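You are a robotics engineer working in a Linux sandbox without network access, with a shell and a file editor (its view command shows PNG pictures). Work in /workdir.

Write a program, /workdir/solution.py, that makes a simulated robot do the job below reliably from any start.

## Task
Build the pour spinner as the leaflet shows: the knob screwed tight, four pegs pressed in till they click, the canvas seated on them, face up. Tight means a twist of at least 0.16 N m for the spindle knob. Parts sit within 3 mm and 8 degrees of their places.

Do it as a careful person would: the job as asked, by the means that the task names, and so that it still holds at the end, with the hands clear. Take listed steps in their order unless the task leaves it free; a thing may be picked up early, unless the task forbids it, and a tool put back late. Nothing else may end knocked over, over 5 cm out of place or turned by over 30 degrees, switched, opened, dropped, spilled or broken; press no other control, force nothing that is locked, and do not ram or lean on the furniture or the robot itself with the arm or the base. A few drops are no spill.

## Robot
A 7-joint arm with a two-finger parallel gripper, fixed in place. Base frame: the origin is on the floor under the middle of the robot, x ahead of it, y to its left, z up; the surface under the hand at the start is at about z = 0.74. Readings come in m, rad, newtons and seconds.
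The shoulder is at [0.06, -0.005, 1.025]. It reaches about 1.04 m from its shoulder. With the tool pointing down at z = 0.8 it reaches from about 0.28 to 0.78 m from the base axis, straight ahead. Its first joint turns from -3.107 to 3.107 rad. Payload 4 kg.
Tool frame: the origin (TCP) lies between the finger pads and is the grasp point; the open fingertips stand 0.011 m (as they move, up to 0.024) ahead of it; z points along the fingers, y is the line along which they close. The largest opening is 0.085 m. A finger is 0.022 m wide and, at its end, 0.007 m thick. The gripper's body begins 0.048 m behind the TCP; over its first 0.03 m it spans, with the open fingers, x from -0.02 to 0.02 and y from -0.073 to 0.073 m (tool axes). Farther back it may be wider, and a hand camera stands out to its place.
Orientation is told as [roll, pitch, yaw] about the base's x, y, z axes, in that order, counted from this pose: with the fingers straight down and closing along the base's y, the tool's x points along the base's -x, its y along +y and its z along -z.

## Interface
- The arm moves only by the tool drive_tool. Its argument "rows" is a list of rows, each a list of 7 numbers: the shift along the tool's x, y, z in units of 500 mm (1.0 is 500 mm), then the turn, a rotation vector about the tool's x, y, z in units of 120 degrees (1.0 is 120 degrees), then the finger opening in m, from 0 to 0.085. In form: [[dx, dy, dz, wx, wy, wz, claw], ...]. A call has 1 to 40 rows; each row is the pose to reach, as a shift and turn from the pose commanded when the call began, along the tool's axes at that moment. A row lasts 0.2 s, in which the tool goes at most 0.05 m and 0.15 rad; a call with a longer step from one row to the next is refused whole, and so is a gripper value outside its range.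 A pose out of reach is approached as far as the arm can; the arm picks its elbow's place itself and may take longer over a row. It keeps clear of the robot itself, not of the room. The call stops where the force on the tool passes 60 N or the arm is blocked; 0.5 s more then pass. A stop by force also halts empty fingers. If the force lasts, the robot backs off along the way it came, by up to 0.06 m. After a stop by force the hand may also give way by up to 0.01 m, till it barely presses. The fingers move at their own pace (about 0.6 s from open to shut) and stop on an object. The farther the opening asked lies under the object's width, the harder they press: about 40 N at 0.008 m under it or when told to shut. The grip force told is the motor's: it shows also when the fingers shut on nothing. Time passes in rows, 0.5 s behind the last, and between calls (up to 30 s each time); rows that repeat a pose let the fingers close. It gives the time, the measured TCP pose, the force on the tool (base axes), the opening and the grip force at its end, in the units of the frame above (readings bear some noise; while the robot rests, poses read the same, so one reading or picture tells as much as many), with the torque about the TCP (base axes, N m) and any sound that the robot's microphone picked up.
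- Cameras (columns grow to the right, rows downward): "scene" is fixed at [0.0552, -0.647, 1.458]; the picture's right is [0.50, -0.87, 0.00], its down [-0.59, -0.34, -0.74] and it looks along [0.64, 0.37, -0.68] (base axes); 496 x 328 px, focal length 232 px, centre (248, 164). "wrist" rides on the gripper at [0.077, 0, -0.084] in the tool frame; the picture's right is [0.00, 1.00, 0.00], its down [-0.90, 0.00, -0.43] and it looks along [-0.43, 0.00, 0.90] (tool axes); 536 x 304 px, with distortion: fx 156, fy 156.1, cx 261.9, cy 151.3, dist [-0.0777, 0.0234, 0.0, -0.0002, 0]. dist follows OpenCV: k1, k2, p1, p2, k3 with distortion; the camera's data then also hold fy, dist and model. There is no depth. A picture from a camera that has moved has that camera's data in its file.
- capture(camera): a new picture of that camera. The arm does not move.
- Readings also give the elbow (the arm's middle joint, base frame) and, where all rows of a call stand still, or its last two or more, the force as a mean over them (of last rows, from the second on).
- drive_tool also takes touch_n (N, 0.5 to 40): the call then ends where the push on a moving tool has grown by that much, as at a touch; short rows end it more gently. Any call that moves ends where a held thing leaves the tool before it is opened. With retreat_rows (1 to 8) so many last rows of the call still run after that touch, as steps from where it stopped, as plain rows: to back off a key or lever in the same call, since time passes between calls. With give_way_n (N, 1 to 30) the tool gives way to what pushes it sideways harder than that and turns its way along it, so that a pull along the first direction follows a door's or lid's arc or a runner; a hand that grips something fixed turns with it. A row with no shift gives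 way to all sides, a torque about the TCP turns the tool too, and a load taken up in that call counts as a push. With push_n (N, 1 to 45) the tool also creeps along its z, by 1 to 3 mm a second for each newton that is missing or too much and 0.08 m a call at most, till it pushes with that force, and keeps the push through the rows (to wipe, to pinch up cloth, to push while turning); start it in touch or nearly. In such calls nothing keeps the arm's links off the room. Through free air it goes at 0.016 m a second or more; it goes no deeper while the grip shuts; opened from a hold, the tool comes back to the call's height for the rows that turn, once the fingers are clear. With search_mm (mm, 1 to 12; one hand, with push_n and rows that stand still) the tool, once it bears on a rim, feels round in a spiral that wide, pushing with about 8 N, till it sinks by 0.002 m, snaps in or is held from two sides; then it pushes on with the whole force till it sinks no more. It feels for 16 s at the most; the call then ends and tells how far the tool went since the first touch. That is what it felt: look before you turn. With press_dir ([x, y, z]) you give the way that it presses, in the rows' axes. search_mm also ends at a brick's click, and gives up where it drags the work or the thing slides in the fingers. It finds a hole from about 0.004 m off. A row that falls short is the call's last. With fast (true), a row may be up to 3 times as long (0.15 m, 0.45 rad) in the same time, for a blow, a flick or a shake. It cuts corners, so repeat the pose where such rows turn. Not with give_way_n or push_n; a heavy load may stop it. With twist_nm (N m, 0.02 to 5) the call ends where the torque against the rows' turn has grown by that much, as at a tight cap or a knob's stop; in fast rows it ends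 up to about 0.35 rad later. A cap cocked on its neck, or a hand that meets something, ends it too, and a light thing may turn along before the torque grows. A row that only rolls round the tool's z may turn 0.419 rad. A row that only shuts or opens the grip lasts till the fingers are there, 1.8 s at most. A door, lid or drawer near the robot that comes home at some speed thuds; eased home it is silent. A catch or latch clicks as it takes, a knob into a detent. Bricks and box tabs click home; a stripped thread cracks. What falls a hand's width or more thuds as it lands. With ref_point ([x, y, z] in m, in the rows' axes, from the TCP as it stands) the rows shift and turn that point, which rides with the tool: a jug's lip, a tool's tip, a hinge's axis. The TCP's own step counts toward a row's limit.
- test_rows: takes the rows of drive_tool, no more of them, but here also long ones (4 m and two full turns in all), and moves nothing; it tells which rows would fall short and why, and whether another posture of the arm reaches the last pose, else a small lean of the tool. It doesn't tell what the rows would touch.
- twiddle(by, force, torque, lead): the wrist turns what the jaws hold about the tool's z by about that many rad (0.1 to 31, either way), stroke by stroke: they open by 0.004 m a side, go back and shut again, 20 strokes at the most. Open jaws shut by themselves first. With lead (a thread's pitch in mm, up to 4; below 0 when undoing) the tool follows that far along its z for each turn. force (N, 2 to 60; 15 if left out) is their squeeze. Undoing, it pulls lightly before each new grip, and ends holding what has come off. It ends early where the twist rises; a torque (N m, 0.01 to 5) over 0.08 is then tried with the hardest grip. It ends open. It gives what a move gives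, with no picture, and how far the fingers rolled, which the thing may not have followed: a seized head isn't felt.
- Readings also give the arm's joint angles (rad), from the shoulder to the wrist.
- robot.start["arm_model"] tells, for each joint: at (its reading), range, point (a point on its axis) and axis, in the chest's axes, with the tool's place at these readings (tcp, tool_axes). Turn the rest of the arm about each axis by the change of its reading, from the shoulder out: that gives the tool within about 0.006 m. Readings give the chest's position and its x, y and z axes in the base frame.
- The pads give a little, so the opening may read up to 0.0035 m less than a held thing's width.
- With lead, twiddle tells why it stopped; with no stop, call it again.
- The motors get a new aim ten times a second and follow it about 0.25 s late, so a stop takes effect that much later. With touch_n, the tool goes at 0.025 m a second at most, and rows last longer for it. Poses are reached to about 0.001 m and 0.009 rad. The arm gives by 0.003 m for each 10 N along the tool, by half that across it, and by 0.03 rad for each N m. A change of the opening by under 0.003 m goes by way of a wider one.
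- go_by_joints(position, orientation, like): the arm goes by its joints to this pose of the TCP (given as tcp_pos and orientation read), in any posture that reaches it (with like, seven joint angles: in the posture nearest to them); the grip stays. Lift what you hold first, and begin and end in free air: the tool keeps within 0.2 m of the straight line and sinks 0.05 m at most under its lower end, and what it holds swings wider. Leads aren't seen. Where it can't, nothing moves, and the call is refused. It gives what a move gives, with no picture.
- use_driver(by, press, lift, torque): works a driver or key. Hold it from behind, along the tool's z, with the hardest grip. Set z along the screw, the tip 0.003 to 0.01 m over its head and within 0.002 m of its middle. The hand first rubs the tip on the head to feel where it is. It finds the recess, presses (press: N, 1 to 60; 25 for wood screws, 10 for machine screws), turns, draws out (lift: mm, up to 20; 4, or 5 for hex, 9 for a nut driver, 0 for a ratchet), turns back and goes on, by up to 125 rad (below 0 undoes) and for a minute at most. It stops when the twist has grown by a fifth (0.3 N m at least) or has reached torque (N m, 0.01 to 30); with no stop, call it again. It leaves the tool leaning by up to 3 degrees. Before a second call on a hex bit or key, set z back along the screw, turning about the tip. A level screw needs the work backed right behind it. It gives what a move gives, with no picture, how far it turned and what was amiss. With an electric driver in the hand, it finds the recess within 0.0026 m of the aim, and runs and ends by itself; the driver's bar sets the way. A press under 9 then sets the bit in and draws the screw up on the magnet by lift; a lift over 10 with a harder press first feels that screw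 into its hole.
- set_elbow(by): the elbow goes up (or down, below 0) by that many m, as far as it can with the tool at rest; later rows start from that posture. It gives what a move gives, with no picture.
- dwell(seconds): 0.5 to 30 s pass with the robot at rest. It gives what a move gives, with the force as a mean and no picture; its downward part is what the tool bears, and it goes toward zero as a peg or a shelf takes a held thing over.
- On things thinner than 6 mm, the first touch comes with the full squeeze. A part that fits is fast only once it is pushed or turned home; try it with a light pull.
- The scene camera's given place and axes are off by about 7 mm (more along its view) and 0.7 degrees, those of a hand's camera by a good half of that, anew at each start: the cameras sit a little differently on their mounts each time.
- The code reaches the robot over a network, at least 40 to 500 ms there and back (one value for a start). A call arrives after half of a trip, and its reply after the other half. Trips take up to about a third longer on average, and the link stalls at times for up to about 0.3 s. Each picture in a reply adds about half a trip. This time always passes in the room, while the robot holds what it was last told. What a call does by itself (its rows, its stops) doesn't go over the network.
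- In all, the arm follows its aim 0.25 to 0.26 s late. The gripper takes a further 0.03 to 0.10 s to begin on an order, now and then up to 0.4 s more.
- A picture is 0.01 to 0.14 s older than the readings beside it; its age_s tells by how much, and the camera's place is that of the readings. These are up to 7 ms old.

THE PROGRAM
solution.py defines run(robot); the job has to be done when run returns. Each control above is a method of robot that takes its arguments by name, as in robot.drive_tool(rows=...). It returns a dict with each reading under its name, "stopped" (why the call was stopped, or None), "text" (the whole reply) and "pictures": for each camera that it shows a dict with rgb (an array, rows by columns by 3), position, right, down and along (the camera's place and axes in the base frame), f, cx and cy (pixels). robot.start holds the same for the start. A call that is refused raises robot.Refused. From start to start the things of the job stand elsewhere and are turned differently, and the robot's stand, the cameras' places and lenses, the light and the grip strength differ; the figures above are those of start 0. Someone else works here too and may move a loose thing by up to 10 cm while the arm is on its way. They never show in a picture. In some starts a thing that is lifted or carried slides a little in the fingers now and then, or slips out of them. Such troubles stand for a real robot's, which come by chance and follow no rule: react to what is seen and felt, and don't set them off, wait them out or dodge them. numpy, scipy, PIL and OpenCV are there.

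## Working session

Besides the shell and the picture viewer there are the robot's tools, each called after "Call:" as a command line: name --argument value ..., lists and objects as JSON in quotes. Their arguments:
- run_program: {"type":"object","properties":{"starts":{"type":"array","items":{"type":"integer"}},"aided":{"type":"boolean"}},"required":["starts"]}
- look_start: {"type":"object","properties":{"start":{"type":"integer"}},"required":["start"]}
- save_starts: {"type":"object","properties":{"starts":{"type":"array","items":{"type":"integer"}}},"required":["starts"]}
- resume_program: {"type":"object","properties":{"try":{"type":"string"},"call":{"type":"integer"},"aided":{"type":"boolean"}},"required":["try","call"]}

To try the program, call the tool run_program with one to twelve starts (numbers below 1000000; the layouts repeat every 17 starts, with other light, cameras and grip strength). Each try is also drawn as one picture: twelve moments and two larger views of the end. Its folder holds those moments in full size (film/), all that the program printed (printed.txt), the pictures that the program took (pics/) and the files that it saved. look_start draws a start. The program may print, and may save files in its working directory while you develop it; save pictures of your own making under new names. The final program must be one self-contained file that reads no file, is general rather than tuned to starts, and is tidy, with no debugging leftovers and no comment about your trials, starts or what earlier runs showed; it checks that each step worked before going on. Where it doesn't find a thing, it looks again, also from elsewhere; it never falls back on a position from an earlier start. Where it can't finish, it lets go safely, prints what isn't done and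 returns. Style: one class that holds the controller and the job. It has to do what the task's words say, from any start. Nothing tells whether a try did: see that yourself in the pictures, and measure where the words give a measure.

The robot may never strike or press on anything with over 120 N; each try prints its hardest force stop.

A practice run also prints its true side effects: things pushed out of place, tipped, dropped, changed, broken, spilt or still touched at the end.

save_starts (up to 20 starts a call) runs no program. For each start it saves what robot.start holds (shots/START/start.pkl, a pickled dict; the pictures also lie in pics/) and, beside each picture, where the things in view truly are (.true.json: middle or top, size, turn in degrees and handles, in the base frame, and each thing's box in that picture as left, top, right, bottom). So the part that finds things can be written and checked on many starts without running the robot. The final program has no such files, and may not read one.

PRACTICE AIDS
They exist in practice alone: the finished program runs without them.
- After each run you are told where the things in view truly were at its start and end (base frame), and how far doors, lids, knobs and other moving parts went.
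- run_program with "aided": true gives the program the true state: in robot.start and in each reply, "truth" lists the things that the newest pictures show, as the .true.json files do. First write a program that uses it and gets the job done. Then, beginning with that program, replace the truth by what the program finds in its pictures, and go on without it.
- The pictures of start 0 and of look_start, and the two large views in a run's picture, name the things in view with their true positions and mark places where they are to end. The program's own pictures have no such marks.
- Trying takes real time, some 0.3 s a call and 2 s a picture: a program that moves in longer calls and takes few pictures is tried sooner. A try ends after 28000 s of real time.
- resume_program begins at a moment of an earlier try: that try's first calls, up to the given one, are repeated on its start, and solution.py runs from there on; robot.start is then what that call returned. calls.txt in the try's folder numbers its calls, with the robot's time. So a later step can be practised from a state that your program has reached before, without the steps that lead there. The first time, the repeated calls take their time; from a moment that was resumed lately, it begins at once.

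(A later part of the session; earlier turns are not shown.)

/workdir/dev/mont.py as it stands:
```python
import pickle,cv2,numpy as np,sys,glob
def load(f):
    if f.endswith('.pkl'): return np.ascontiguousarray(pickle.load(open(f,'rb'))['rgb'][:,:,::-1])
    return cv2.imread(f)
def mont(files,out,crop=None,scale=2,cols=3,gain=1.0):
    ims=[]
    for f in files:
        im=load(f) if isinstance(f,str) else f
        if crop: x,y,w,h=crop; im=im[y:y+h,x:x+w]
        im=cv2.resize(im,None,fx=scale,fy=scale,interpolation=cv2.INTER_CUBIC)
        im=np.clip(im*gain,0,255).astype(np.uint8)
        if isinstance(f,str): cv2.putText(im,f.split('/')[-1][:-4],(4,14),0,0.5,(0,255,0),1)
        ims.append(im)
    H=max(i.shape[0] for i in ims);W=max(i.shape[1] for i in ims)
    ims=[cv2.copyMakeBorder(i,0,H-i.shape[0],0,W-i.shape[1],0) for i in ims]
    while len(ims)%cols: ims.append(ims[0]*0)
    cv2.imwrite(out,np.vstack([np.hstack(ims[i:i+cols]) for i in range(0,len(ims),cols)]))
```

```bash
cd /workdir && cat src/g_ctrl.py
```

```text
# ---------------------------------------------------------------- the robot and its job

STACK = ("bearing", "hub", "blue arm", "orange arm", "collar", "knob")
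SEATS = {"bearing": 0.030, "hub": 0.041, "blue arm": 0.055, "orange arm": 0.055, "collar": 0.069, "knob": 0.0795}
PEGS = ("peg 1", "peg 2", "peg 3", "peg 4")
SPINDLE_TIP, ARM_TOP, PIN, CANVAS_SEAT, REST_TOP = 0.090, 0.069, 0.009, 0.105, 0.04
THREAD_MM, KNOB_TORQUE, LEAST_SCREWING = 1.25, 0.24, 22.0
SAFE_HEIGHT, SEEN_HIGH = TABLE + 0.28, 0.0052
TOOL_AXES = np.diag([-1.0, 1.0, -1.0])
# Places to look from: ahead of and left of the tray, height, twist, lean and its bearing.
SURVEY = ((-0.10, 0.22, 0.21, 2.2, 0.3, -1.57), (-0.05, 0.15, 0.20, 1.2, 0.3, 3.14),
          (-0.22, 0.38, 0.22, 0, 0, 0), (-0.02, 0.38, 0.23, 0, 0.55, 0), (-0.02, 0.15, 0.23, 0, 0.5, 0),
          (-0.22, 0.12, 0.22, -0.5, 0, 0), (-0.08, -0.02, 0.21, -1.6, 0.25, 1.57),
          (-0.22, -0.12, 0.22, -0.6, 0, 0), (-0.04, -0.12, 0.23, 0, 0.45, 0),
          (-0.06, -0.27, 0.23, 0, 0.5, -0.5), (-0.24, -0.29, 0.22, -0.2, 0.1, -1.57))


class SpinnerBuilder:
    """Drives the arm and builds the spinner. A step that cannot be done raises RuntimeError."""

    def __init__(self, robot):
        self.robot = robot
        self.clicks = 0
        self.note(robot.start)
        self.aim = self.tool.copy()
        self.claw = OPEN
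        chest = frame(robot.start["chest position"], np.array(robot.start["chest axes"]).T)
        joints = np.array(robot.start["arm_model"]["point"])
        self.shoulder = carry(chest, [*joints[0, :2], joints[1, 2]])
        self.mount = np.eye(4)
        self.grey = None
        self.things = {}
        self.last_seen = {}
        self.handled = set()
        self.held = None
        self.done = []
        self.clouds = {}

    # ------------------------------------------------------------ moving

    def note(self, reply):
        self.reply = reply
        axes = Rotation.from_euler("xyz", reply["orientation"]).as_matrix() @ TOOL_AXES
        self.tool = frame(reply["tcp_pos"], axes)
        self.width = reply["grip_width"]
        self.roll = reply["joint angles"][6]
        self.clicks += any(sound in str(reply.get("heard")) for sound in ("snap", "click"))
        return reply

    def rows(self, poses):
        moves = [inverse(self.aim) @ pose for pose in poses]
        return [[*(move[:3, 3] / 0.5).tolist(), *(rotvec_of(move) / np.radians(120)).tolist(), self.claw]
                for move in moves]

    def drive(self, poses, **options):
        """Follows the poses; True if the last one was reached without a stop."""
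        for first in range(0, len(poses), 20):
            leg = poses[first:first + 20]
            reply = self.note(self.robot.drive_tool(rows=self.rows(leg), **options))
            if "row's line" in (reply["stopped"] or ""):
                way = unit((leg[-1] - self.aim)[:3, 3])
                self.aim = shifted(self.aim, way * (way @ (self.tool - self.aim)[:3, 3]))
                return False
            loaded = length(reply["ft_force"]) > 3
            fell_short = length((self.tool - leg[-1])[:3, 3]) > 0.01 and not loaded
            if reply["stopped"] or fell_short or "out of reach" in reply["text"] or "push_n" in options:
                self.aim = self.tool.copy()
                return False
            self.aim = leg[-1] if loaded else between(leg[-1], self.tool, 0.5)
        return True

    def move(self, goal, pace=0.045, **options):
        return self.drive(steps(self.aim, goal, pace), **options)

    def settle(self, goal, point=(0, 0, 0), tolerance=0.0006, pace=0.045):
        """Moves until a point that rides with the tool is truly where the goal has it."""
        for _ in range(4):
            self.move(goal, pace)
            miss = carry(self.tool, point) - carry(goal, point)
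            if length(miss * (1, 1, 0.5)) < tolerance:
                break

    def touch(self, goal, force):
        """Moves gently toward the goal; True if something was met on the way."""
        return not self.move(goal, 0.002, touch_n=force)

    def feel_in(self, force):
        """Bears down and feels round for the hole; True if the held thing sank or is held from two sides."""
        self.drive([self.aim] * 2, push_n=force, search_mm=3, press_dir=(self.aim[:3, :3].T @ -UP).tolist())
        self.check_hold()
        return "sank" in (self.reply["stopped"] or "")

    def rise(self, by, pace=0.02):
        self.move(self.within_reach(shifted(self.aim, max(0.0, by) * UP)), pace)

    def set_claw(self, opening):
        self.claw = float(np.clip(opening, 0, OPEN))
        self.drive([self.aim])

    def within_reach(self, tool):
        """The pose, drawn toward the shoulder as far as the arm needs."""
        inward = unit((self.shoulder - backed(tool, WRIST_TO_TCP)[:3, 3]) * (1, 1, 0))
        for _ in range(60):
            if posture(self.shoulder, tool)[0] < FULL_STRETCH - 0.004:
                break
            tool = shifted(tool, 0.005 * inward)
        return tool

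    def room(self, tool, opening, ignore=(), load=None, cap=0.03):
        """The least gap between the hand, with what it holds, and the things and table."""
        key = round(opening, 3)
        if key not in self.clouds:
            self.clouds[key] = hand_cloud(key)
        pads, rest = (carry(tool, points) for points in self.clouds[key])
        cloud = np.r_[pads, rest] if load is None else np.r_[pads, rest, carry(tool, load)]
        gap = min(cap, rest[:, 2].min() - TABLE)
        for name, thing in self.things.items():
            if name not in ignore:
                local = carry(inverse(thing.pose), cloud)
                near = local[np.abs(local).max(1) < thing.body.size + cap]
                gap = min(gap, distance_to(thing.body, near).min(initial=cap))
        return gap

    def route(self, goal, level, inward, long_way):
        """Up to a level, across (drawn toward the robot by `inward`) and down to the goal."""
        ends = [self.within_reach(shifted(pose, (level - pose[2, 3]) * UP
                                          + inward * unit((self.shoulder - pose[:3, 3]) * (1, 1, 0))))
                for pose in (self.aim, goal)]
        legs = [(self.aim, ends[0], False), (*ends, long_way), (ends[1], goal, False)]
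        return [pose for a, b, way in legs if np.abs(a - b).max() > 1e-4 for pose in steps(a, b, 0.04, way)]

    def fly(self, goal, opening=None):
        """Goes to a pose in free air by the lowest route that keeps clear of everything."""
        load = None if self.held is None else carry(self.held.pose, self.held.thing.body.points[::3])
        if opening is not None and self.held is None:
            self.claw = opening
        width = max(self.claw, self.width)
        wanted = min(0.02, 0.9 * self.room(self.aim, width, load=load), 0.9 * self.room(goal, width, load=load))
        rolls = [np.unwrap([self.roll] + [posture(self.shoulder, pose)[2] for pose in steps(self.aim, goal, 0.1, way)])
                 for way in (False, True)]
        long_way = abs(rolls[1][-1]) < abs(rolls[0][-1]) - 1
        lowest, best = max(self.aim[2, 3], goal[2, 3]), (-np.inf, [])
        for rise, inward in ((0, 0), (0.03, 0), (0.06, 0), (0.1, 0), (0.06, 0.08), (0.15, 0), (0.15, 0.1), (0.22, 0.15)):
            poses = self.route(goal, lowest + rise, inward, long_way)
            gap = min((self.room(pose, width, load=load) for pose in poses), default=np.inf)
            best = max(best, (gap, poses), key=lambda entry: entry[0])
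            if gap >= wanted:
                break
        if not self.drive(best[1]):
            self.check_hold()
            self.by_joints(goal)
            if not self.move(goal):
                raise RuntimeError("the arm could not get to its next place")
        self.check_hold()

    def by_joints(self, goal):
        """Rises and goes, high over the goal, into the usual posture: elbow up, wrist bent forward."""
        self.rise(SAFE_HEIGHT - self.aim[2, 3], 0.04)
        goal = self.within_reach(shifted(goal, max(0.0, SAFE_HEIGHT - goal[2, 3]) * UP))
        angles = Rotation.from_matrix(goal[:3, :3] @ TOOL_AXES).as_euler("xyz")
        outward = bearing_of(backed(goal, WRIST_TO_TCP)[:3, 3] - self.shoulder)
        like = [outward, 0.6, 0.0, 1.3, 0.0, *posture(self.shoulder, goal)[1:]]
        try:
            self.note(self.robot.go_by_joints(position=goal[:3, 3].tolist(), orientation=angles.tolist(), like=like))
        except self.robot.Refused as refusal:
            raise RuntimeError("the arm could not change its posture") from refusal
        self.aim = self.tool.copy()

    def unwind(self):
        """Turns the forearm back if a level grip has left it rolled over."""
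        if abs(self.reply["joint angles"][4]) > np.pi / 2:
            spot = self.things["tray"].pose[:3, 3] - (0.15, 0, 0)
            self.by_joints(frame(spot, hand(bearing_of(spot - self.shoulder))))

    # ------------------------------------------------------------ looking

    def look(self):
        picture = self.robot.capture(camera="wrist")["pictures"]["wrist"]
        return mounted(make_view(picture, self.tool, self.width), self.mount)

    def view_pose(self, point, distance, aside=0.0):
        """A tool pose that has the point in the open part of the picture."""
        outward = bearing_of(point - self.shoulder)
        options = [frame(point - axes @ (0.03, 0, distance), axes) for axes in
                   (hand(outward + aside + twist, lean, outward) for lean in np.arange(0, 1.05, 0.15)
                    for twist in (0, -0.7, 0.7))]
        return min(options, key=lambda tool: min(strain(self.shoulder, tool), 50) + tilt_of(-tool)
                   + 20 * above(self.room(tool, OPEN), 0.025, 0))

    def sweep(self):
        """Pictures of the whole work area."""
        tray, side, views = self.things["tray"].pose[:3, 3], np.sign(self.roll), []
        for ahead, left, height, twist, lean, toward in SURVEY:
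            axes = hand(twist * side, lean, toward * side) if abs(twist) > 0.4 else hand(twist, lean, toward)
            self.fly(self.within_reach(frame(tray + (ahead, left, height), axes)), OPEN)
            views.append(self.look())
        return views

    def work_area(self):
        x, y = self.things["tray"].pose[:2, 3]
        return x - 0.38, x + 0.36, y - 0.54, y + 0.62

    def survey(self):
        """Finds the tray, calibrates the hand's camera on the table's specks and finds everything else."""
        views = [make_view(self.robot.start["pictures"]["wrist"], self.tool, self.width)]
        for y in (0.0, -0.35, 0.3, None):
            tray = find_tray(views[-1:], (0.25, 1.0, -0.8, 0.6))
            if tray is not None or y is None:
                break
            self.fly(frame((0.5, y, TABLE + 0.28), hand(0, 0.3, 0)), OPEN)
            views.append(self.look())
        if tray is None:
            raise RuntimeError("the spinner's base is nowhere to be seen")
        self.things["tray"] = Record(body=SHAPES["tray"], pose=tray)
        views += self.sweep()
        area = self.work_area()
        for search in (14, 3):
            tracks = speck_tracks(views, area, tray[:3, 3], search)
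            if len(tracks) >= 30:
                self.mount = solve_mount(views, tracks)
                views = [mounted(view, self.mount) for view in views]
        self.things["tray"].pose = fit(nearest_views(views, tray[:3, 3], 7), SHAPES["tray"], tray,
                                       (0.01, 0.01, 0, 0, 0, 0), reaches=(8, 6, 4, 2, 1.5, 1.5)).pose
        level = overhead(views, area, TABLE, 0.01)
        self.grey = np.median(level.colour[level.cover > 0.2], 0)
        leaflet = find_leaflet(views, tray[:3, 3])
        if leaflet is not None:
            self.things["leaflet"] = Record(body=slab(0.33, 0.44, 0.15), pose=leaflet @ frame((0, 0, -0.143)))
        for index, pose in enumerate(find_bottles(views, area, self.grey)):
            self.things[f"bottle {index}"] = Record(body=SHAPES["bottle"], pose=pose)
        for names in [("canvas",), ("rack",)] + [(name,) for name in STACK] + [PEGS]:
            for name, thing in zip(names, self.spot(names[0], views, area, len(names))):
                self.things[name] = thing
        if "canvas" in self.things:
            canvas = self.things["canvas"].pose
            rest = upright(canvas[:3, 3] - REST_TOP * UP, wrap(bearing_of(canvas[:3, 0]), np.pi / 2))
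            self.things["rest"] = Record(body=SHAPES["rest"], pose=rest)

    def floors(self, name):
        """What a thing may be lying on: each floor's height, and the thing within whose bounds it is."""
        if name == "canvas":
            return [(REST_TOP, None)] + [(CANVAS_SEAT + 0.005, "tray")] * (name in self.handled)
        floors = [(0.0, None), (TRAY_FLOOR, "tray")]
        if name in self.handled:
            floors += [(SEATS.get(name, ARM_TOP - 0.005), "tray"), (0.016, "rack"), (REST_TOP + 0.016, "canvas")]
            floors += [(ARM_TOP, "tray")] * ("blue arm" in self.done)
        return [(height, base) for height, base in floors if base is None or base in self.things]

    def spot(self, name, views, area, count=1):
        """What the pictures show of one kind of thing within an area, on places that nothing else takes up."""
        kind = "peg" if name in PEGS else name
        tray = self.things["tray"].pose[:3, 3]
        others = [thing for other, thing in self.things.items() if other != name]
        found = []
        for (height, base), look in product(self.floors(name), [LOOKS[kind]] + [LOOKS["lying peg"]] * (kind == "peg")):
            part = area
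            if base is not None:
                x, y = self.things[base].pose[:2, 3]
                part = max(area[0], x - 0.14), min(area[1], x + 0.14), max(area[2], y - 0.14), min(area[3], y + 0.14)
            if min(part[1] - part[0], part[3] - part[2]) < 0.03:
                continue

            def allowed(grid):
                free = (np.linalg.norm((grid - tray)[..., :2], axis=2) < TRAY_RADIUS) == (base == "tray")
                if base in ("rack", "canvas"):
                    below = carry(inverse(self.things[base].pose), grid) * (1, 1, 0) + 0.01 * UP
                    free &= distance_to(self.things[base].body, below) < 0
                for thing in others if height <= TRAY_FLOOR or kind == "peg" else ():
                    local = carry(inverse(thing.pose), grid)
                    near = np.abs(local).max(2) < thing.body.size + 0.01
                    free[near] &= distance_to(thing.body, local[near]) > 0.003
                return free

            found += [thing for thing in candidates(views, look, part, TABLE + height, self.grey, count + 2, allowed)
                      if thing.score > look.least]
        apart, twins = [], [thing for thing in others if thing.body is SHAPES[kind]]
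        for thing in sorted(found, key=lambda thing: -thing.score):
            if all(length(middle_of(thing) - middle_of(other)) > 0.02 for other in apart + twins):
                apart.append(thing)
        return [self.in_rack(thing, views) for thing in apart[:count]]

    def in_rack(self, thing, views):
        """Measures anew a peg that stands in the rack, whose holes hold it above the table."""
        rack = self.things.get("rack")
        if rack is not None and thing.look is LOOKS["peg"]:
            foot = np.array([*thing.pose[:2, 3], TABLE + 0.016 - PIN])
            if distance_to(rack.body, carry(inverse(rack.pose), foot)) < 0:
                thing.pose = fit(nearest_views(views, foot, 5) or views, thing.body, upright(foot),
                                 (0.003, 0.003, 0, 0, 0, 0)).pose
        return thing

    def search(self, name):
        """Looks for a thing around where it was last seen, then from elsewhere, then everywhere."""
        if name in self.things:
            self.last_seen[name] = self.things.pop(name).pose[:3, 3]
        views = []
        if name in self.last_seen:
            x, y = self.last_seen[name][:2]
            for aside in (0.0, 1.5, -1.5):
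                self.fly(self.view_pose(np.array([x, y, TABLE]), 0.2, aside), OPEN)
                views.append(self.look())
                for thing in self.spot(name, views, (x - 0.22, x + 0.22, y - 0.22, y + 0.22)) * (len(views) > 1):
                    self.things[name] = thing
                    return
        for thing in self.spot(name, views + self.sweep(), self.work_area()):
            self.things[name] = thing
            return
        raise RuntimeError(f"the {name} is nowhere to be seen")

    def confirm(self, name, view):
        """Corrects a thing's place from a near picture; False if it is not where it was thought to be."""
        thing = self.things[name]
        others = [(other.body, other.pose) for key, other in self.things.items()
                  if key != name and length((other.pose - thing.pose)[:3, 3]) < 0.15]
        result = fit([view], thing.body, thing.pose, (0.003, 0.003, 0, 0, 0, 0.05 * (len(thing.look.yaws) > 1)), others)
        tinted = face_tint([view], thing.look, result.pose, self.grey) > 0.3
        there = result.seen > 25 and result.support > (0.33 if tinted else 0.62)
        if there:
            thing.pose = result.pose
        return there

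    def find_spindle(self, view):
        """Measures the tray anew, which may have been pushed; returns the foot of its spindle."""
        tray = self.things["tray"]
        result = fit([view], tray.body, tray.pose, (0.002, 0.002, 0, 0, 0, 0), reaches=(3, 2, 1.5, 1.5))
        if result.support < 0.35:
            x, y = tray.pose[:2, 3]
            result.pose = find_tray([view], (x - 0.28, x + 0.28, y - 0.28, y + 0.28))
        if result.pose is not None:
            shift = (result.pose - tray.pose)[:3, 3]
            for name in ["tray"] + self.done:
                self.things[name].pose = shifted(self.things[name].pose, shift)
        return tray.pose[:3, 3]
```

```bash
cd /workdir && head -c 29000 src/h_job.py
```

```text
    def find_rotor(self, view):
        """Measures how the arms are turned on the spindle, and moves the seated pegs along."""
        arms = [name for name in ("blue arm", "orange arm") if name in self.done]
        last = self.things["blue arm"].pose
        others = [(self.things[name].body, self.things[name].pose) for name in self.done[4:]]
        if self.held is not None:
            others.append((self.held.thing.body, self.held_pose()))

        def tint(pose):
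            return np.mean([face_tint([view], LOOKS[name], pose @ upright((0, 0, 0), index * np.pi / 2), self.grey)
                            for index, name in enumerate(arms)])

        def fitted(yaw):
            return fit([view], SHAPES["rotor" if len(arms) == 2 else "blue arm"], upright(last[:3, 3], yaw),
                       (0.0002, 0.0002, 0.0005, 0.015, 0.015, 0.08), others, (6, 4, 3, 2, 1.5, 1.5))

        result = fitted(bearing_of(last[:3, 0]))
        if result.support < 0.6:
            yaws = bearing_of(last[:3, 0]) + np.radians(range(-90, 90, 2))
            tints = np.array([tint(upright(last[:3, 3], yaw)) for yaw in yaws])
            likely = np.angle(np.exp(2j * yaws[tints >= 0.9 * tints.max()]).sum()) / 2
            other = fitted(yaws[45] + wrap(likely - yaws[45], np.pi))
            result = max(result, other, key=lambda entry: entry.support)
        found = result.support > 0.35 and tint(result.pose) > 0.2
        for name in self.done[2:] if found else ():
            self.things[name].pose = result.pose @ inverse(last) @ self.things[name].pose
        return found

    def inspect_rotor(self):
        """Looks at the spindle and its arms from above, from several sides if need be."""
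        for aside in (0.0, 0.8, -0.8):
            self.fly(self.view_pose(self.things["tray"].pose[:3, 3] + ARM_TOP * UP, 0.12, aside), OPEN)
            view = self.look()
            self.find_spindle(view)
            if self.find_rotor(view):
                return
        raise RuntimeError("the arms are not to be seen on the spindle")

    # ------------------------------------------------------------ handling

    def held_pose(self):
        return self.tool @ self.held.pose

    def over_tray(self, pose):
        return length((pose - self.things["tray"].pose)[:2, 3]) < TRAY_RADIUS

    def check_hold(self):
        """Notices that the held thing has left the fingers."""
        if self.held is not None and self.width < self.held.width - 0.005:
            name = self.held.name
            self.last_seen[name], self.held = self.held_pose()[:3, 3], None
            raise RuntimeError(f"the {name} slipped out of the fingers")

    def check_in_hand(self, view):
        """Measures how the held thing sits in the fingers, where it may have slid down or tipped."""
        held, before = self.held, self.held_pose()
        pivot = carry(inverse(held.pose), (0, 0, tip_ahead(held.width) - 0.008))
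        level = unit(np.cross(self.tool[:3, 1], UP))
        axes = np.array([level, self.tool[:3, 1], np.cross(level, self.tool[:3, 1])]).T
        tipping = 0.1 if held.name.endswith("arm") else 0.04 if held.name in PEGS else 0.01
        tight, loose = (fit([view], held.thing.body, before, (aside, 0.0005, 0.004, 0.005, tipping, 0.005),
                            reaches=(6, 4, 3, 2, 1.5, 1.5), about=pivot, axes=axes) for aside in (0.0002, 0.004))
        result = loose if loose.support > tight.support + 0.1 else tight
        if result.support > 0.3:
            trust = 1.0 if length((result.pose - before)[:3, 3]) > 0.0025 else 0.5
            after = turned(before, trust * rotvec_of(result.pose @ inverse(before)))
            held.pose = inverse(self.tool) @ shifted(after, trust * (result.pose - before)[:3, 3])

    def best_place(self, in_hand, width, places, rise):
        """Of the (cost, pose) places for a thing held like this, the easiest: its cost and pose."""
        rated = []
        for cost, place in places:
            tool = place @ inverse(in_hand)
            rated.append((cost + strain(self.shoulder, tool) + strain(self.shoulder, shifted(tool, rise * UP)), place))
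        for cost, place in sorted(rated, key=lambda entry: entry[0]):
            if cost == np.inf:
                break
            beneath = ("tray",) + STACK[:2] if self.over_tray(place) else ()
            if self.room(place @ inverse(in_hand), width + 0.01, beneath, cap=0.01) > (0.0005 if beneath else 0.004):
                return cost, place
        return np.inf, None

    def place_for(self, places, rise):
        """The easiest of the places for the held thing."""
        place = self.best_place(self.held.pose, self.held.width, places, rise)[1]
        if place is None:
            raise RuntimeError(f"the {self.held.name} cannot reach its place as it is held")
        return place

    def choose_grip(self, name, places, rise):
        """The easiest grip with room around it, if any, and whether it also serves to set the thing in a place."""
        thing, rated = self.things[name], []
        for grip in grips_for(thing):
            grip.poses = (grip.tool, grip.entry, backed(grip.entry, 0.03), backed(grip.entry, 0.06),
                          shifted(grip.tool, 0.035 * UP))
            grip.cost += max(strain(self.shoulder, grip.poses[k]) for k in (0, 3, 4))
            rated += [grip] if grip.cost < np.inf else []
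        direct, indirect, tried = (np.inf, None), (np.inf, None), 0
        for grip in sorted(rated, key=lambda grip: grip.cost):
            if grip.cost > min(direct[0], indirect[0] + 6) or tried > 60:
                break
            gap = np.inf
            for pose in grip.poses:
                gap = min(gap, self.room(pose, grip.opening, (name,), cap=0.012)) if gap > 0.0005 else gap
            if gap > 0.0005:
                tried += 1
                cost = grip.cost + 2 * above(gap, 0.008, 0.001)
                onward = self.best_place(inverse(grip.tool) @ grip.carried @ thing.pose, grip.width, places, rise)[0]
                onward += np.inf if name == "knob" and tilt_of(-grip.tool) > 0.02 or grip.askew else 0
                direct = min(direct, (cost + onward, grip), key=lambda entry: entry[0])
                indirect = min(indirect, (cost, grip), key=lambda entry: entry[0])
        return direct[1] or indirect[1], direct[1] is not None

    def pick(self, name, places, rise):
        """Takes a thing up so that it can go to one of the places, setting it down between if need be."""
        misses = 0
        for _ in range(12):
            if name not in self.things:
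                self.search(name)
            thing = self.things[name]
            planned, is_lying = thing.pose, thing.look is LOOKS["lying peg"]
            grip, direct = self.choose_grip(name, self.table_places(name, np.eye(4)) if is_lying else places, rise)
            if grip is None or misses == 2:
                misses = 0
                self.make_room(name)
                continue
            if name == "canvas":
                self.fly(self.view_pose(carry(planned, (-0.02, 0.02, 0.016)), 0.11), OPEN)
            else:
                self.fly(backed(grip.entry, 0.06), grip.opening)
            if not self.confirm(name, self.look()):
                self.search(name)
            elif not self.grasp(name, grip, thing.pose @ inverse(planned)):
                misses += 1
            elif direct and not is_lying:
                return
            else:
                self.put_down()
        raise RuntimeError(f"the {name} could not be taken up")

    def make_room(self, name):
        """Turns the arms away from a thing under them, or draws a lying peg into the open; then finds it anew."""
        thing, by = self.things[name], 0.0
        if "blue arm" in self.done and name != "canvas" and self.over_tray(thing.pose):
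            self.inspect_rotor()
            spot = carry(inverse(self.things["blue arm"].pose), middle_of(thing))
            by = wrap(bearing_of(spot) - np.pi / 4, np.pi / 2)
        if abs(by) > 0.2:
            self.turn_rotor(by)
        elif thing.look is LOOKS["lying peg"]:
            self.drag(name)
        self.search(name)

    def turn_rotor(self, by):
        """Turns the arms on the spindle, with one of them loose between the fingers."""
        rotor = self.things["blue arm"].pose
        angles = np.arange(0, 4, 1 if "orange arm" in self.done else 2) * np.pi / 2
        forks = [rotor @ frame(0.042 * heading(angle) + (0.003 + tip_ahead(0.027)) * UP, hand(angle + way))
                 for angle in angles for way in (0, np.pi)]
        arc = min(([turned(fork, share * by * UP, rotor[:3, 3]) for share in np.linspace(0, 1, 12)] for fork in forks),
                  key=lambda poses: strain(self.shoulder, poses[0]) + strain(self.shoulder, poses[-1]))
        self.fly(shifted(arc[0], 0.06 * UP), 0.027)
        self.settle(shifted(arc[0], 0.02 * UP))
        if not self.touch(arc[0], 4):
            self.drive(arc[1:], touch_n=6)
        self.rise(0.06)
        self.inspect_rotor()

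    def choose_drag(self, name):
        """How to bear on a lying peg, and the shift after which the open fingers best fit round it."""
        peg, yielding = self.things[name], [name] + [part for part in self.done if part in PEGS or "arm" in part]
        around = frame(middle_of(peg) + (tip_ahead(0.034) - 0.002) * UP, hand(bearing_of(peg.pose[:3, 2])))
        drags, options = list(drags_for(peg)), []
        ways = {bearing: 0.035 * heading(bearing) for drag in drags for bearing in drag.bearings}
        costs = {bearing: 8 * way @ peg.pose[:3, 3] - 400 * self.room(shifted(around, way), 0.034, yielding)
                 for bearing, way in ways.items()}
        for drag in drags:
            poses = [backed(drag.tool, by) for by in (0, 0.02, 0.04)]
            drag.cost += max(strain(self.shoulder, pose) for pose in poses)
            if drag.cost < np.inf and all(self.room(pose, drag.width, (name,), cap=0.003) > 0.001 for pose in poses):
                options += [(drag.cost + costs[bearing], drag, ways[bearing]) for bearing in drag.bearings]
        for _, drag, way in sorted(options, key=lambda option: option[0]):
            if all(self.room(shifted(drag.tool, k / 4 * way), drag.width, yielding, cap=0.003) > 0.001
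                   for k in range(1, 5)):
                return drag, way
        raise RuntimeError(f"there is no room to take the {name}")

    def drag(self, name):
        """Bears on a lying peg with the fingertips and draws it into the open."""
        drag, way = self.choose_drag(name)
        self.fly(backed(drag.tool, 0.04), drag.width)
        self.settle(backed(drag.tool, 0.012))
        self.move(shifted(drag.tool, 0.003 * UP))
        if self.touch(shifted(drag.tool, -0.005 * UP), 2):
            self.move(shifted(self.aim, way), 0.004, push_n=4, press_dir=(self.aim[:3, :3].T @ -UP).tolist())
        self.rise(0.004)
        self.move(backed(self.aim, 0.04), 0.02)

    def grasp(self, name, grip, correction):
        """Closes the fingers on a thing and lifts it; False if it was not between them."""
        thing, entry, tool = self.things[name], correction @ grip.entry, correction @ grip.tool
        if name == "canvas":
            self.fly(backed(entry, 0.05), grip.opening)
        self.settle(backed(entry, 0.025))
        if not self.touch(entry, 4) or length((self.tool - entry)[:3, 3]) < 0.002:
            self.settle(tool, tolerance=0.001, pace=0.01)
            self.set_claw(0)
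            if abs(self.width - grip.width) < 0.005:
                in_hand = inverse(self.tool) @ correction @ grip.carried @ inverse(correction) @ thing.pose
                in_hand = in_hand if name == "canvas" else squared(thing, in_hand)
                self.held = Record(name=name, thing=self.things.pop(name), pose=in_hand, width=self.width)
                self.handled.add(name)
                self.lift_clear()
                return True
            self.set_claw(grip.opening)
            self.move(entry, 0.01)
        self.move(backed(self.aim, 0.05), 0.02)
        return False

    def lift_clear(self):
        """Lifts the held thing straight up, and off the spindle if it is on it."""
        pose = self.held_pose()
        on_spindle = length((pose - self.things["tray"].pose)[:2, 3]) < 0.01
        self.rise(TABLE + SPINDLE_TIP + 0.015 - pose[2, 3] if on_spindle and self.held.name in STACK else 0.04)
        self.check_hold()

    def let_go(self, pose):
        """Opens the fingers on a thing that now rests at the pose, and draws back."""
        held, self.held = self.held, None
        held.thing.pose, held.thing.floor = pose, pose[2, 3]
        self.things[held.name] = held.thing
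        self.set_claw(held.width + (0.012 if held.name in STACK else 0.02))
        self.move(self.within_reach(backed(self.aim, 0.05)), 0.02)

    def table_places(self, name, resting):
        """The (cost, pose) places on the freest spots of the table for a thing that rests like this at the origin."""
        tray = self.things["tray"].pose[:3, 3]
        grid = level_grid((tray[0] - 0.27, tray[0] - 0.04, tray[1] - 0.1, tray[1] + 0.45), TABLE, 0.03).reshape(-1, 3)
        gaps = np.min([distance_to(thing.body, carry(inverse(thing.pose), grid + 0.008 * UP))
                       for other, thing in self.things.items() if other != name], axis=0)
        radius = 0.09 if name.endswith("arm") else 0.03
        costs = 8 * above(gaps - radius, 0.07, 0.0) + np.linalg.norm(grid - tray, axis=1)
        return [(costs[k], upright(grid[k], yaw) @ resting)
                for k in np.argsort(costs)[:8] for yaw in np.arange(12) * np.pi / 6]

    def put_down(self):
        """Sets the held thing on a free spot of the table, a peg on its pin if it can be."""
        held = self.held
        places = self.table_places(held.name, np.eye(4))
        if held.thing.look is LOOKS["lying peg"]:
            as_it_lay = shifted(held.thing.pose, -np.array([*middle_of(held.thing)[:2], held.thing.floor]))
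            places += [(cost + 7 + unit(place[:3, 3] - self.shoulder) @ place[:3, 2], place)
                       for cost, place in self.table_places(held.name, as_it_lay)]
        place = self.place_for(places, 0.04)
        self.fly(shifted(place, 0.02 * UP) @ inverse(held.pose))
        self.check_in_hand(self.look())
        tool = place @ inverse(held.pose)
        self.move(shifted(tool, 0.01 * UP))
        self.touch(shifted(tool, -0.008 * UP), 2)
        self.check_hold()
        if held.name in PEGS:
            held.thing.look = LOOKS["peg" if tilt_of(place) < 0.5 else "lying peg"]
        self.let_go(shifted(place, (self.held_pose() - place)[:3, 3] * (1, 1, 0)))
        held.thing.floor = TABLE

    # ------------------------------------------------------------ the job

    def seats(self, name):
        """The (cost, pose) places that a part may take on the spindle."""
        tray = self.things["tray"].pose
        spot = tray[:3, 3] + SEATS[name] * UP
        if name == "orange arm":
            yaw = bearing_of(self.things["blue arm"].pose[:3, 0])
            return [(0, upright(spot, yaw + way * np.pi / 2)) for way in (-1, 1)]
        yaws = np.arange(24) * np.pi / 12
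        return [(3 * abs(np.cos(yaw)) * (name == "blue arm"), upright(spot, yaw)) for yaw in yaws]

    def thread_on(self, name):
        """Lowers the held part over the spindle, to its seat or the knob to its thread; returns the seat."""
        held, rise = self.held, SPINDLE_TIP - SEATS[name]
        seat = self.place_for(self.seats(name), rise + 0.015)
        allowed = rise - 0.0015 if name == "knob" else 0.003
        for _ in range(4):
            self.fly(shifted(seat, (rise + 0.015) * UP) @ inverse(held.pose))
            view = self.look()
            self.check_in_hand(view)
            self.find_spindle(view)
            if name == "orange arm":
                self.find_rotor(view)
            seat = min((place for _, place in self.seats(name)),
                       key=lambda place: length(rotvec_of(inverse(place) @ seat)))
            tool = seat @ inverse(held.pose)
            self.settle(shifted(tool, (rise + 0.005) * UP), held.pose[:3, 3])
            self.touch(shifted(tool, -0.005 * UP), 5)
            self.check_hold()
            for tries_left in (3, 2, 1, 0):
                if (self.held_pose() - seat)[2, 3] < allowed:
                    return seat
                if tries_left and self.feel_in(6) and name == "knob":
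                    return seat
            if self.held_pose()[2, 3] < TABLE + SPINDLE_TIP - 0.015:
                held.pose = inverse(self.tool) @ frame([*seat[:2, 3], self.held_pose()[2, 3]], self.held_pose()[:3, :3])
            self.lift_clear()
        raise RuntimeError(f"the {name} did not go onto the spindle")

    def height_on_spindle(self, name, view):
        """How far a part on the spindle stands above its seat; None if it is not to be seen there."""
        thing = self.things[name]
        start = frame(self.things["tray"].pose[:3, 3] + SEATS[name] * UP, thing.pose[:3, :3])
        spins = 0.08 * name.endswith("arm")
        fits = [fit([view], thing.body, shifted(start, z * UP), (0.0003, 0.0003, 0.003, spins / 4, spins, spins),
                    [(SHAPES["tray"], self.things["tray"].pose)], axes=start[:3, :3]) for z in (0, 0.007, 0.014)]
        best = max(fits, key=lambda result: result.support - 5 * (result.pose - start)[2, 3])
        if best.support < 0.3 or face_tint([view], thing.look, best.pose, self.grey) < 0.25:
            return None
        height = (best.pose - start)[2, 3]
        thing.pose = best.pose if height > SEEN_HIGH else upright(start[:3, 3], bearing_of(best.pose[:3, 0]))
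        thing.floor = thing.pose[2, 3]
        return height

    def stack(self, name):
        """Takes one part and seats it on the spindle."""
        self.pick(name, self.seats(name), SPINDLE_TIP - SEATS[name] + 0.015)
        seat = self.thread_on(name)
        if name == "knob":
            self.tighten(seat)
        else:
            self.let_go(seat)
        for aside in (0.0, 1.2):
            self.fly(self.view_pose(seat[:3, 3], 0.085, aside), OPEN)
            view = self.look()
            self.find_spindle(view)
            height = self.height_on_spindle(name, view)
            if height is not None and (height < SEEN_HIGH or name == "knob"):
                return
        raise RuntimeError(f"the {name} is not down on the spindle")

    def twist_knob(self, by):
        """One run of turns along the thread; returns how far the fingers rolled and why they stopped."""
        reply = self.note(self.robot.twiddle(by=by, force=15, torque=KNOB_TORQUE * (1 if by > 0 else 2),
                                             lead=float(np.sign(by)) * THREAD_MM))
        self.aim, self.claw = self.tool.copy(), self.width
        return abs(reply["fingers rolled"]), reply["stopped"] or ""

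    def tighten(self, seat):
        """Screws the knob down until the twist rises to its torque; undoes it if that comes too soon."""
        total, why = 0.0, ""
        while total < 3 * LEAST_SCREWING and "torque asked for" not in why:
            rolled, why = self.twist_knob(25)
            total += max(rolled, 5)
        if "torque asked for" in why and total < LEAST_SCREWING:
            self.twist_knob(-min(total + 6, 31))
            self.set_claw(0)
            self.lift_clear()
            raise RuntimeError("the knob jammed on its thread")
        self.let_go(seat)
        if "torque asked for" not in why:
            raise RuntimeError("the knob did not come tight")

    def holes(self):
        """The (cost, pose) places for a peg in the arms' empty holes."""
        rotor, places = self.things["blue arm"].pose, []
        seated = [self.things[name].pose[:3, 3] for name in self.done if name in PEGS]
        for angle in np.arange(4) * np.pi / 2:
            hole = carry(rotor, PEG_RADIUS * heading(angle) + (0.014 - PIN) * UP)
            if all(length(hole - peg) > 0.03 for peg in seated):
                places += [(0, upright(hole, yaw)) for yaw in np.arange(18) * np.pi / 9]
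        return places

    def press_peg(self, name):
        """Takes one peg and presses it into an empty hole until it clicks."""
        self.pick(name, self.holes(), PIN + 0.015)
        held = self.held
        seat = self.place_for(self.holes(), PIN + 0.015)
        for force, aside in ((15, 0), (18, 0), (20, 0.002), (20, -0.002)):
            self.fly(shifted(seat, (PIN + 0.012) * UP) @ inverse(held.pose))
            view = self.look()
            self.check_in_hand(view)
            spindle = self.find_spindle(view)
            if not self.find_rotor(view):
                self.inspect_rotor()
            hole = min((place[:3, 3] for _, place in self.holes()), key=lambda spot: length(spot - seat[:3, 3]))
            seat = frame(hole, seat[:3, :3])
            tool = shifted(seat, aside * unit(np.cross(UP, hole - spindle))) @ inverse(held.pose)
            if length((tool - self.tool)[:2, 3]) > 0.01:
                self.fly(shifted(tool, (PIN + 0.012) * UP))
            self.settle(shifted(tool, (PIN + 0.003) * UP), held.pose[:3, 3], 0.0004)
            clicks = self.clicks
            if self.touch(shifted(tool, -0.002 * UP), 2):
                self.feel_in(force)
            if self.clicks > clicks:
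                self.let_go(seat)
                return
            self.rise(0.02)
            self.check_hold()
        raise RuntimeError(f"the {name} did not go into its hole")

    def canvas_seats(self):
        """The (cost, pose) places of the canvas: its diagonals lie along the arms."""
        centre = self.things["tray"].pose[:3, 3] + CANVAS_SEAT * UP
        yaw = bearing_of(self.things["blue arm"].pose[:3, 0]) + np.pi / 4
        return [(0, upright(centre, yaw + k * np.pi / 2)) for k in range(4)]

    def lay_canvas(self, name):
        """Takes the canvas by a corner, lowers its frame over the pegs and sees that it is down."""
        if self.held is None and not self.canvas_on_pegs():
            self.inspect_rotor()
            self.pick(name, self.canvas_seats(), 0.03)
        if self.held is not None:
            self.lower_canvas()
        correction, was_down = np.zeros(3), False
        for nudges in range(6):
            off, down = self.measure_canvas()
            if down and length(off) < (0.0015 if nudges < 3 else 0.0022):
                return
            correction, was_down = correction - 0.7 * off * was_down, down
            self.nudge_canvas(off, correction)
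        raise RuntimeError("the canvas is not down in the middle of the pegs")

    def canvas_on_pegs(self):
        return "canvas" in self.things and self.things["canvas"].pose[2, 3] > TABLE + ARM_TOP

    def lower_canvas(self):
        """Feels for the place where the frame passes the pegs' nubs, and lets go there."""
        in_hand = self.held.pose
        seat = self.place_for(self.canvas_seats(), 0.03)
        self.fly(shifted(seat, 0.03 * UP) @ inverse(in_hand))
        around = [0.0035 * heading(angle) for angle in np.arange(6) * np.pi / 3]
        for offset in [np.zeros(3)] + around + [np.zeros(3)]:
            tool = shifted(seat, offset) @ inverse(in_hand)
            self.move(shifted(self.aim, (tool[2, 3] + 0.014 - self.aim[2, 3]) * UP), 0.01)
            self.settle(shifted(tool, 0.014 * UP), in_hand[:3, 3], 0.0008)
            self.touch(tool, 2.5)
            self.check_hold()
            if (self.held_pose() - seat)[2, 3] < 0.002:
                break
        self.let_go(seat)

    def measure_canvas(self):
        """How far the canvas lies off the spindle's axis, and whether it is level on the pegs' flanges."""
        canvas = self.things["canvas"]
        centre = self.things["tray"].pose[:3, 3] + CANVAS_SEAT * UP
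        self.fly(self.view_pose(centre + 0.016 * UP, 0.1), OPEN)
        view = self.look()
        centre = self.find_spindle(view) + CANVAS_SEAT * UP
        yaw = bearing_of(canvas.pose[:3, 0])
        starts = [upright(centre, yaw), upright(centre + 0.008 * UP, yaw), canvas.pose]
        starts += [upright(centre + 0.005 * UP + 0.008 * heading(yaw + k * np.pi / 2), yaw) for k in range(4)]
        best = max((fit([view], canvas.body, start, (0.005, 0.005, 0.005, 0.05, 0.05, 0.05),
                        reaches=(12, 8, 5, 3, 2, 1.5, 1.5)) for start in starts), key=lambda result: result.support)
        if best.support < 0.45:
            self.last_seen["canvas"] = self.things.pop("canvas").pose[:3, 3]
            raise RuntimeError("the canvas is not to be seen on the pegs")
        canvas.pose, off = best.pose, best.pose[:3, 3] - centre
        return off * (1, 1, 0), off[2] < 0.003 and tilt_of(best.pose) < 0.03

    def nudge_canvas(self, off, correction):
        """Pushes the canvas toward the middle, with the shut fingers on the edges that stand out."""
        self.unwind()
        centre = self.things["tray"].pose[:3, 3] + CANVAS_SEAT * UP
        yaw = bearing_of(self.things["canvas"].pose[:3, 0])
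        for side in (heading(yaw + k * np.pi / 2) for k in range(4)):
            if side @ off < 0.4 * length(off):
                continue
            tips = centre + (0.075 + 0.011 + side @ correction) * side + 0.002 * UP
            options = [hand(bearing_of(way * side), lean, bearing_of(tips - self.shoulder))
                       for way in (1, -1) for lean in (0, 0.15, 0.3)]
            tool = min((backed(frame(tips, axes), tip_ahead(0)) for axes in options),
                       key=lambda tool: min(strain(self.shoulder, tool), 50) + tilt_of(-tool))
            clear = shifted(tool, (side @ off + 0.012) * side)
            self.fly(shifted(clear, 0.04 * UP), 0.0)
            if not self.touch(clear, 3):
                self.settle(clear)
                self.touch(tool, 2)
            self.move(clear, 0.01)
            self.rise(0.04)

    def assemble(self):
        """Fits the parts in the leaflet's order, trying each several times; of the pegs, the easiest first."""
        stages = [((name,), self.stack) for name in STACK] + [(PEGS, self.press_peg), (("canvas",), self.lay_canvas)]
        for names, step in stages:
            failures = {name: 0 for name in names if name not in self.done}
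            while failures:
                name = min(failures, key=lambda name: (failures[name], name not in self.things
                                                       or tilt_of(self.things[name].pose) > 1))
                try:
                    if self.held is None:
                        self.unwind()
                    elif name != "canvas":
                        self.put_down()
                    step(name)
                except RuntimeError as trouble:
                    failures[name] += 1
                    if failures[name] == 5:
                        raise
                    print(f"{trouble}; trying again")
                else:
                    self.done.append(name)
                    del failures[name]

    def leave(self):
        """Sets down whatever is still held, and takes the hand clear."""
        try:
            if self.held is not None:
                self.put_down()
        except RuntimeError:
            if self.held is not None:
                self.touch(shifted(self.aim, (TABLE - 0.01 - self.held_pose()[2, 3]) * UP), 3)
                self.let_go(self.held_pose())
        self.rise(0.08)

    def build(self):
        try:
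            self.survey()
            self.assemble()
        except (RuntimeError, self.robot.Refused) as trouble:
            print(f"Stopped: {trouble}")
        self.leave()
        missing = [name for name in STACK + PEGS + ("canvas",) if name not in self.done]
        print(f"Not fitted: {', '.join(missing)}" if missing else "The pour spinner is built.")


def run(robot):
    SpinnerBuilder(robot).build()
```

```bash
cd /workdir && cat dev/lib.py dev/dbg.py dev/stress.py dev/S dev/L dev/mk; ls dev runs | head -80
```

```text
import sys,pickle,json,glob,time,os
exec(compile(''.join(open(f).read() for f in sorted(glob.glob('/workdir/src/[a-y]_*.py'))),'all.py','exec'))
sys.path.insert(0,'/workdir/dev')
from mont import mont
np.set_printoptions(precision=4, suppress=True, linewidth=200)
def V(pic):
    if isinstance(pic,str): pic=pickle.load(open(pic,'rb'))
    v=make_view(pic,frame(pic['tcp'],pic['R']) if 'dist' in pic else None,pic.get('width') or 0.085); v.truth=pic.get('truth'); return v
def mount_of(x): x=np.array(x)*1e-3; return frame(x[:3],turn(x[3:6]))
M0=mount_of([-1.74,0.7,6.99,1.04,1.08,2.84])
def draw(v,things,scale=5,pad=12,gamma=0.7,size=None):
    U=[sight_lines(v,b,p)[1] for b,p in things]
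    A=np.vstack(U+[project(v,things[0][1][:3,3][None])]); lo=np.floor(A.min(0)-pad).astype(int); hi=np.ceil(A.max(0)+pad).astype(int)
    if size: scale=size/max(hi-lo)
    M=np.array([[scale,0,-lo[0]*scale],[0,scale,-lo[1]*scale]],float)
    im=cv2.warpAffine(v.rgb[:,:,::-1],M,tuple(((hi-lo)*scale).astype(int).tolist()),flags=cv2.INTER_CUBIC)
    im=(np.clip(im/255,0,1)**gamma*255).astype(np.uint8)
    for u in U:
        for q in np.round((u-lo)*scale).astype(int): cv2.rectangle(im,tuple(q.tolist()),tuple((q+(scale>3)).tolist()),(0,255,0),-1)
    return im
NAMES={'ball bearing':'bearing','hub disc':'hub','brass collar':'collar','blue spinner arm':'blue arm','orange spinner arm':'orange arm','spindle knob':'knob','canvas peg':'peg','square canvas':'canvas','peg rack':'rack','canvas rest':'rest','spinner base':'tray'}
def surveys():
    D=pickle.load(open('/workdir/dev/surveys.pkl','rb'))
    for n,d in D.items():
        d['vs']=[mounted(V(p),d['M']) for p in d['pics'] if p['cam']=='wrist']
        d['area']=(0.26,0.98,d['T'][1]-0.52,d['T'][1]+0.62)
    return D
def top(im): return np.ascontiguousarray(np.clip(im[::-1,::-1,::-1],0,255).astype(np.uint8))
def load_run(run):
    d=sorted(glob.glob(f'/workdir/runs/{run}*'))[-1]; f=open(d+'/calls.pkl','rb'); out=[pickle.load(f)]
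    try:
        while True: out.append(pickle.load(f))
    except EOFError: pass
    return d,out
def look_at(run,v):
    d,calls=load_run(run); st=pickle.load(open(f'{d}/v{v:03d}.pkl','rb'))
    view=mounted(make_view(calls[st['call']][2]['pictures']['wrist'],st['tool'],st['width']),st['mount'])
    return view,st
def builder(st):
    b=SpinnerBuilder.__new__(SpinnerBuilder); b.shoulder=np.array([0.06,-0.005,1.025]); b.things={}; b.clouds={}; b.done=list(st.get('done',[])); b.held=None; b.handled=set(); b.last_seen={}
    b.grey=st.get('grey'); b.mount=st.get('mount')
    for k,p in st['things'].items():
        kind=k.split()[0] if k.startswith(('peg','bottle')) else k
        t=Record(body=slab(0.33,0.44,0.15) if k=='leaflet' else SHAPES[kind],pose=p,floor=TABLE+0.04*(k=='canvas'))
        if kind in LOOKS: t.look=LOOKS['lying peg' if kind=='peg' and tilt_of(p)>1 else kind]
        b.things[k]=t
    return b

# ======== debugging wrapper (development only) ========
import pickle, builtins, time, traceback, functools
np.set_printoptions(precision=4, suppress=True, linewidth=220)
_log = open('log.txt', 'w')
def LOG(*a): builtins.print(*a, file=_log, flush=True)
def print(*a): LOG('PRINT', *a); builtins.print(*a)
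_N = {'ball bearing':'bearing','hub disc':'hub','brass collar':'collar','blue spinner arm':'blue arm','orange spinner arm':'orange arm','spindle knob':'knob','canvas peg':'peg','square canvas':'canvas','peg rack':'rack','canvas rest':'rest','spinner base':'tray'}
class Rec:
    def __init__(s, r): s.r = r; s.start = r.start; s.Refused = r.Refused; s.n = 0; s.canvas = False; s.pics = 0; s.truth = r.start.get('truth'); s.f = open('calls.pkl', 'wb'); pickle.dump(r.start, s.f)
    def __getattr__(s, k):
        def f(**kw):
            s.n += 1
            try: rep = getattr(s.r, k)(**kw)
            except s.Refused as e: LOG('REFUSED', k, e); raise
            pickle.dump((k, kw, rep), s.f); s.f.flush()
            if k == 'capture': s.truth = rep.get('truth'); s.pics += 1
            else:
                odd = {a: b for a, b in rep.items() if not a.startswith('stopped') and a not in ('mean force','tcp_pos','orientation','ft_force','moment','grip_width','gripper_force','stops so far','time_s','text','pictures','truth','joint angles','elbow','chest position','chest axes',"joints allow a turn about the tool's z of")}
                LOG(f'    #{s.n}', k[:5], len(kw.get('rows', ())), {a: b for a, b in kw.items() if a != 'rows'} or '', rep.get('tcp_pos'), 'F', rep.get('ft_force'), rep.get('moment') if 'touch_n' in kw or s.canvas else '', 'w', rep.get('grip_width'), 't', rep.get('time_s'), (rep.get('stopped') or '')[:70], odd or '')
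            return rep
        return f
def true_of(b, name, pose):
    kind = 'peg' if name.startswith('peg') else name
    h = SHAPES[kind].points[:, 2].max() if kind != 'tray' else 0.09
    c = carry(pose, h / 2 * UP)
    L = [t for t in b.robot.truth or [] if _N.get(t['name']) == kind]
    if not L: return f'{name} at {c.round(4)} tilt {np.degrees(tilt_of(pose)):.1f}'
    t = min(L, key=lambda t: length(np.array(t['centre']) - c)); e = (c - np.array(t['centre']) - 0.0005 * UP) * 1000
    y = f" yawerr {np.degrees(wrap(bearing_of(pose[:3,0])-np.radians(t['yaw']),np.pi/2)):.1f}" if kind.endswith('arm') or kind == 'canvas' else ''
    return f"{name} true {t['centre']} err {e.round(1)} tilt {np.degrees(tilt_of(pose)):.1f}/{t['tilt']}{y}"
_fit = fit; _last = [None]
def fit(*a, **k): r = _fit(*a, **k); _last[0] = r; return r
def sup(): return f'sup {_last[0].support:.2f}/{_last[0].seen:.0f}'
def hook(name, after=None, before=None):
    if not hasattr(SpinnerBuilder, name): return
    f = getattr(SpinnerBuilder, name)
    def g(s, *a, **k):
        if before: LOG(before(s, *a))
        t0 = time.process_time(); r = f(s, *a, **k); dt = time.process_time() - t0
        if after: LOG(after(s, r, *a), f'[{dt:.0f}s]' if dt > 3 else '')
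        return r
    setattr(SpinnerBuilder, name, g)
def _look(s, r):
    pickle.dump(dict(things={k: v.pose for k, v in s.things.items()}, held=s.held and (s.held.name, s.held.pose), truth=s.robot.truth, grey=s.grey, mount=s.mount, tool=s.tool, width=s.width, call=s.robot.n, done=list(s.done)), open(f'v{s.robot.pics:03d}.pkl', 'wb'))
    return f'  look v{s.robot.pics} #{s.robot.n}' + (' ' + true_of(s, 'canvas', s.tool @ s.held.pose) if s.held and s.held.name == 'canvas' else '')
hook('look', _look)
hook('survey', lambda s, r: 'SURVEY mount ' + str((s.mount[:3, 3] * 1000).round(1)) + '\n' + '\n'.join(f'  {k} {t.pose[:3,3].round(3)} {getattr(t,"score",0):.2f}' for k, t in s.things.items()))
hook('confirm', lambda s, r, n, v: f'  confirm {r} {sup()} ' + true_of(s, n, s.things[n].pose))
hook('check_in_hand', lambda s, r, v: f'  in hand {sup()} {(s.held.pose[:3,3]*1000).round(1)} ' + true_of(s, s.held.name, s.tool @ s.held.pose), lambda s, v: f'  prior         {(s.held.pose[:3,3]*1000).round(1)} ' + true_of(s, s.held.name, s.tool @ s.held.pose))
hook('find_spindle', lambda s, r, v: f'  spindle {sup()} {r[:2]} ' + true_of(s, 'tray', s.things['tray'].pose))
hook('find_rotor', lambda s, r, v: f'  rotor {r} {sup()} yaw {np.degrees(bearing_of(s.things["blue arm"].pose[:3,0])):.1f} ' + true_of(s, 'blue arm', s.things['blue arm'].pose))
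hook('height_on_spindle', lambda s, r, n, v: f'  height {r and round(r*1000,1)} ' + true_of(s, n, s.things[n].pose))
hook('choose_grip', lambda s, r, n, *a: f'  grip {n} NONE' if r[0] is None else f'  grip {n} direct {r[1]} cost {r[0].cost:.2f} lean {np.degrees(tilt_of(-r[0].tool)):.0f} open {r[0].opening:.3f} posture {np.round(posture(s.shoulder,r[0].tool),2)}')
hook('spot', lambda s, r, n, *a: f'  spot {n} {[(t.pose[:3,3].round(3),round(t.score,2),round(tilt_of(t.pose),1)) for t in r]}')
hook('touch', lambda s, r, *a: f'  touch {r}' + (f' z {(s.tool@s.held.pose)[2,3]-TABLE:.4f}' if s.held else ''))
hook('measure_canvas', lambda s, r: f'  seated {r[1]} off {((s.things["canvas"].pose-s.things["tray"].pose)[:3,3]*1000-105*UP).round(1)} ' + true_of(s, 'canvas', s.things['canvas'].pose))
hook('feel_in', lambda s, r, *a: f'  feel {r} clicks {s.clicks}' + (f' z {s.held_pose()[2,3]-TABLE:.4f}' if s.held else ''))
hook('twist_knob', lambda s, r, *a: f'  twist {r}')
hook('grasp', lambda s, r, *a: f'  grasp {r} w {s.width}')
for _n in ('make_room', 'turn_rotor', 'drag', 'nudge_canvas', 'inspect_rotor', 'stack', 'press_peg', 'search', 'put_down', 'by_joints', 'lay_canvas'): hook(_n, None, lambda s, *a, n=_n: f'== {n} {a[0] if a and isinstance(a[0],str) else ""} #{s.robot.n}')
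_lc = SpinnerBuilder.lay_canvas
def lay_canvas(s, n): s.robot.canvas = True; return _lc(s, n)
SpinnerBuilder.lay_canvas = lay_canvas
def run(robot):
    b = SpinnerBuilder(Rec(robot))
    try: b.build()
    except Exception: LOG(traceback.format_exc()); raise
    LOG('END', b.done, 'cpu', time.process_time())

_pick = SpinnerBuilder.pick; _dropped = set()
def pick(s, name, places, rise):
    _pick(s, name, places, rise)
    if name in DROP and name not in _dropped:
        _dropped.add(name); rng = np.random.default_rng(int(abs(s.tool[0, 3]) * 1e6) % 99991)
        seat = s.place_for(places, rise); over = shifted(seat, rise * UP) @ inverse(s.held.pose)
        if name in PEGS: goal = shifted(over, rng.uniform(0.02, 0.06) * unit((s.aim - over)[:3, 3] * (1, 1, 0)))
        else: goal = between(shifted(s.aim, (over[2, 3] - s.aim[2, 3]) * UP), over, rng.uniform(0.2, 0.9))
        s.fly(goal); LOG('DROP', name, s.held_pose()[:3, 3] - s.things['tray'].pose[:3, 3])
        s.set_claw(s.held.width + 0.004); s.drive([s.aim] * 2); s.set_claw(0); s.check_hold()
SpinnerBuilder.pick = pick
#!/bin/bash
# S start : short log
cd /workdir; dev/L $1 | grep -v -e '  prior' -e 'touch False' -e 'inspect_rotor' | sed -e 's/ posture.*//' -e 's/np.float64//g; s/array//g' -e 's/tilt 0.0\/0//' -e 's/  */ /g' | cut -c1-${2:-125}
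#!/bin/bash
# L start [all] : newest log of that start
cd /workdir; d=$(ls -d runs/*_start$1 | tail -1); if [ -n "$2" ]; then cat $d/log.txt; else grep -v -e '^    #' -e '  look' $d/log.txt; fi | cut -c1-200
#!/bin/bash
# mk [clean] : builds solution.py
cd /workdir; cat src/[a-y]_*.py > solution.py; [ "$1" = clean ] || cat dev/dbg.py $1 >> solution.py; python -m py_compile solution.py; wc -l solution.py
dev:
L
S
ba.py
base.py
cam.py
dbg.py
layouts.pkl
layouts.py
lib.py
mc.py
mc2.py
mc3.py
mk
mont.py
prep.py
res
stress.py
survey_exp.py
surveys.pkl
t1.py
t_find.py
t_obs.py
t_prof.py
t_tray.py
vis0.py

runs:
002_start0
003_start0
004_start0
004_start2
005_start0
006_start1
007_start0
008_start0
009_start0
010_start0
011_start0
012_start7
013_start102
013_start103
013_start104
013_start105
013_start106
013_start107
013_start108
013_start109
013_start110
014_start102
014_start103
014_start106
014_start108
014_start111
014_start112
014_start113
014_start114
014_start115
014_start116
014_start117
014_start118
015_start111
016_start111
017_start120
017_start121
017_start126
017_start128
018_start128
019_start128
020_start128
021_start128
022_start128
023_start128
024_start128
025_start128
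026_start128
027_start119
027_start122
027_start123
027_start124
```

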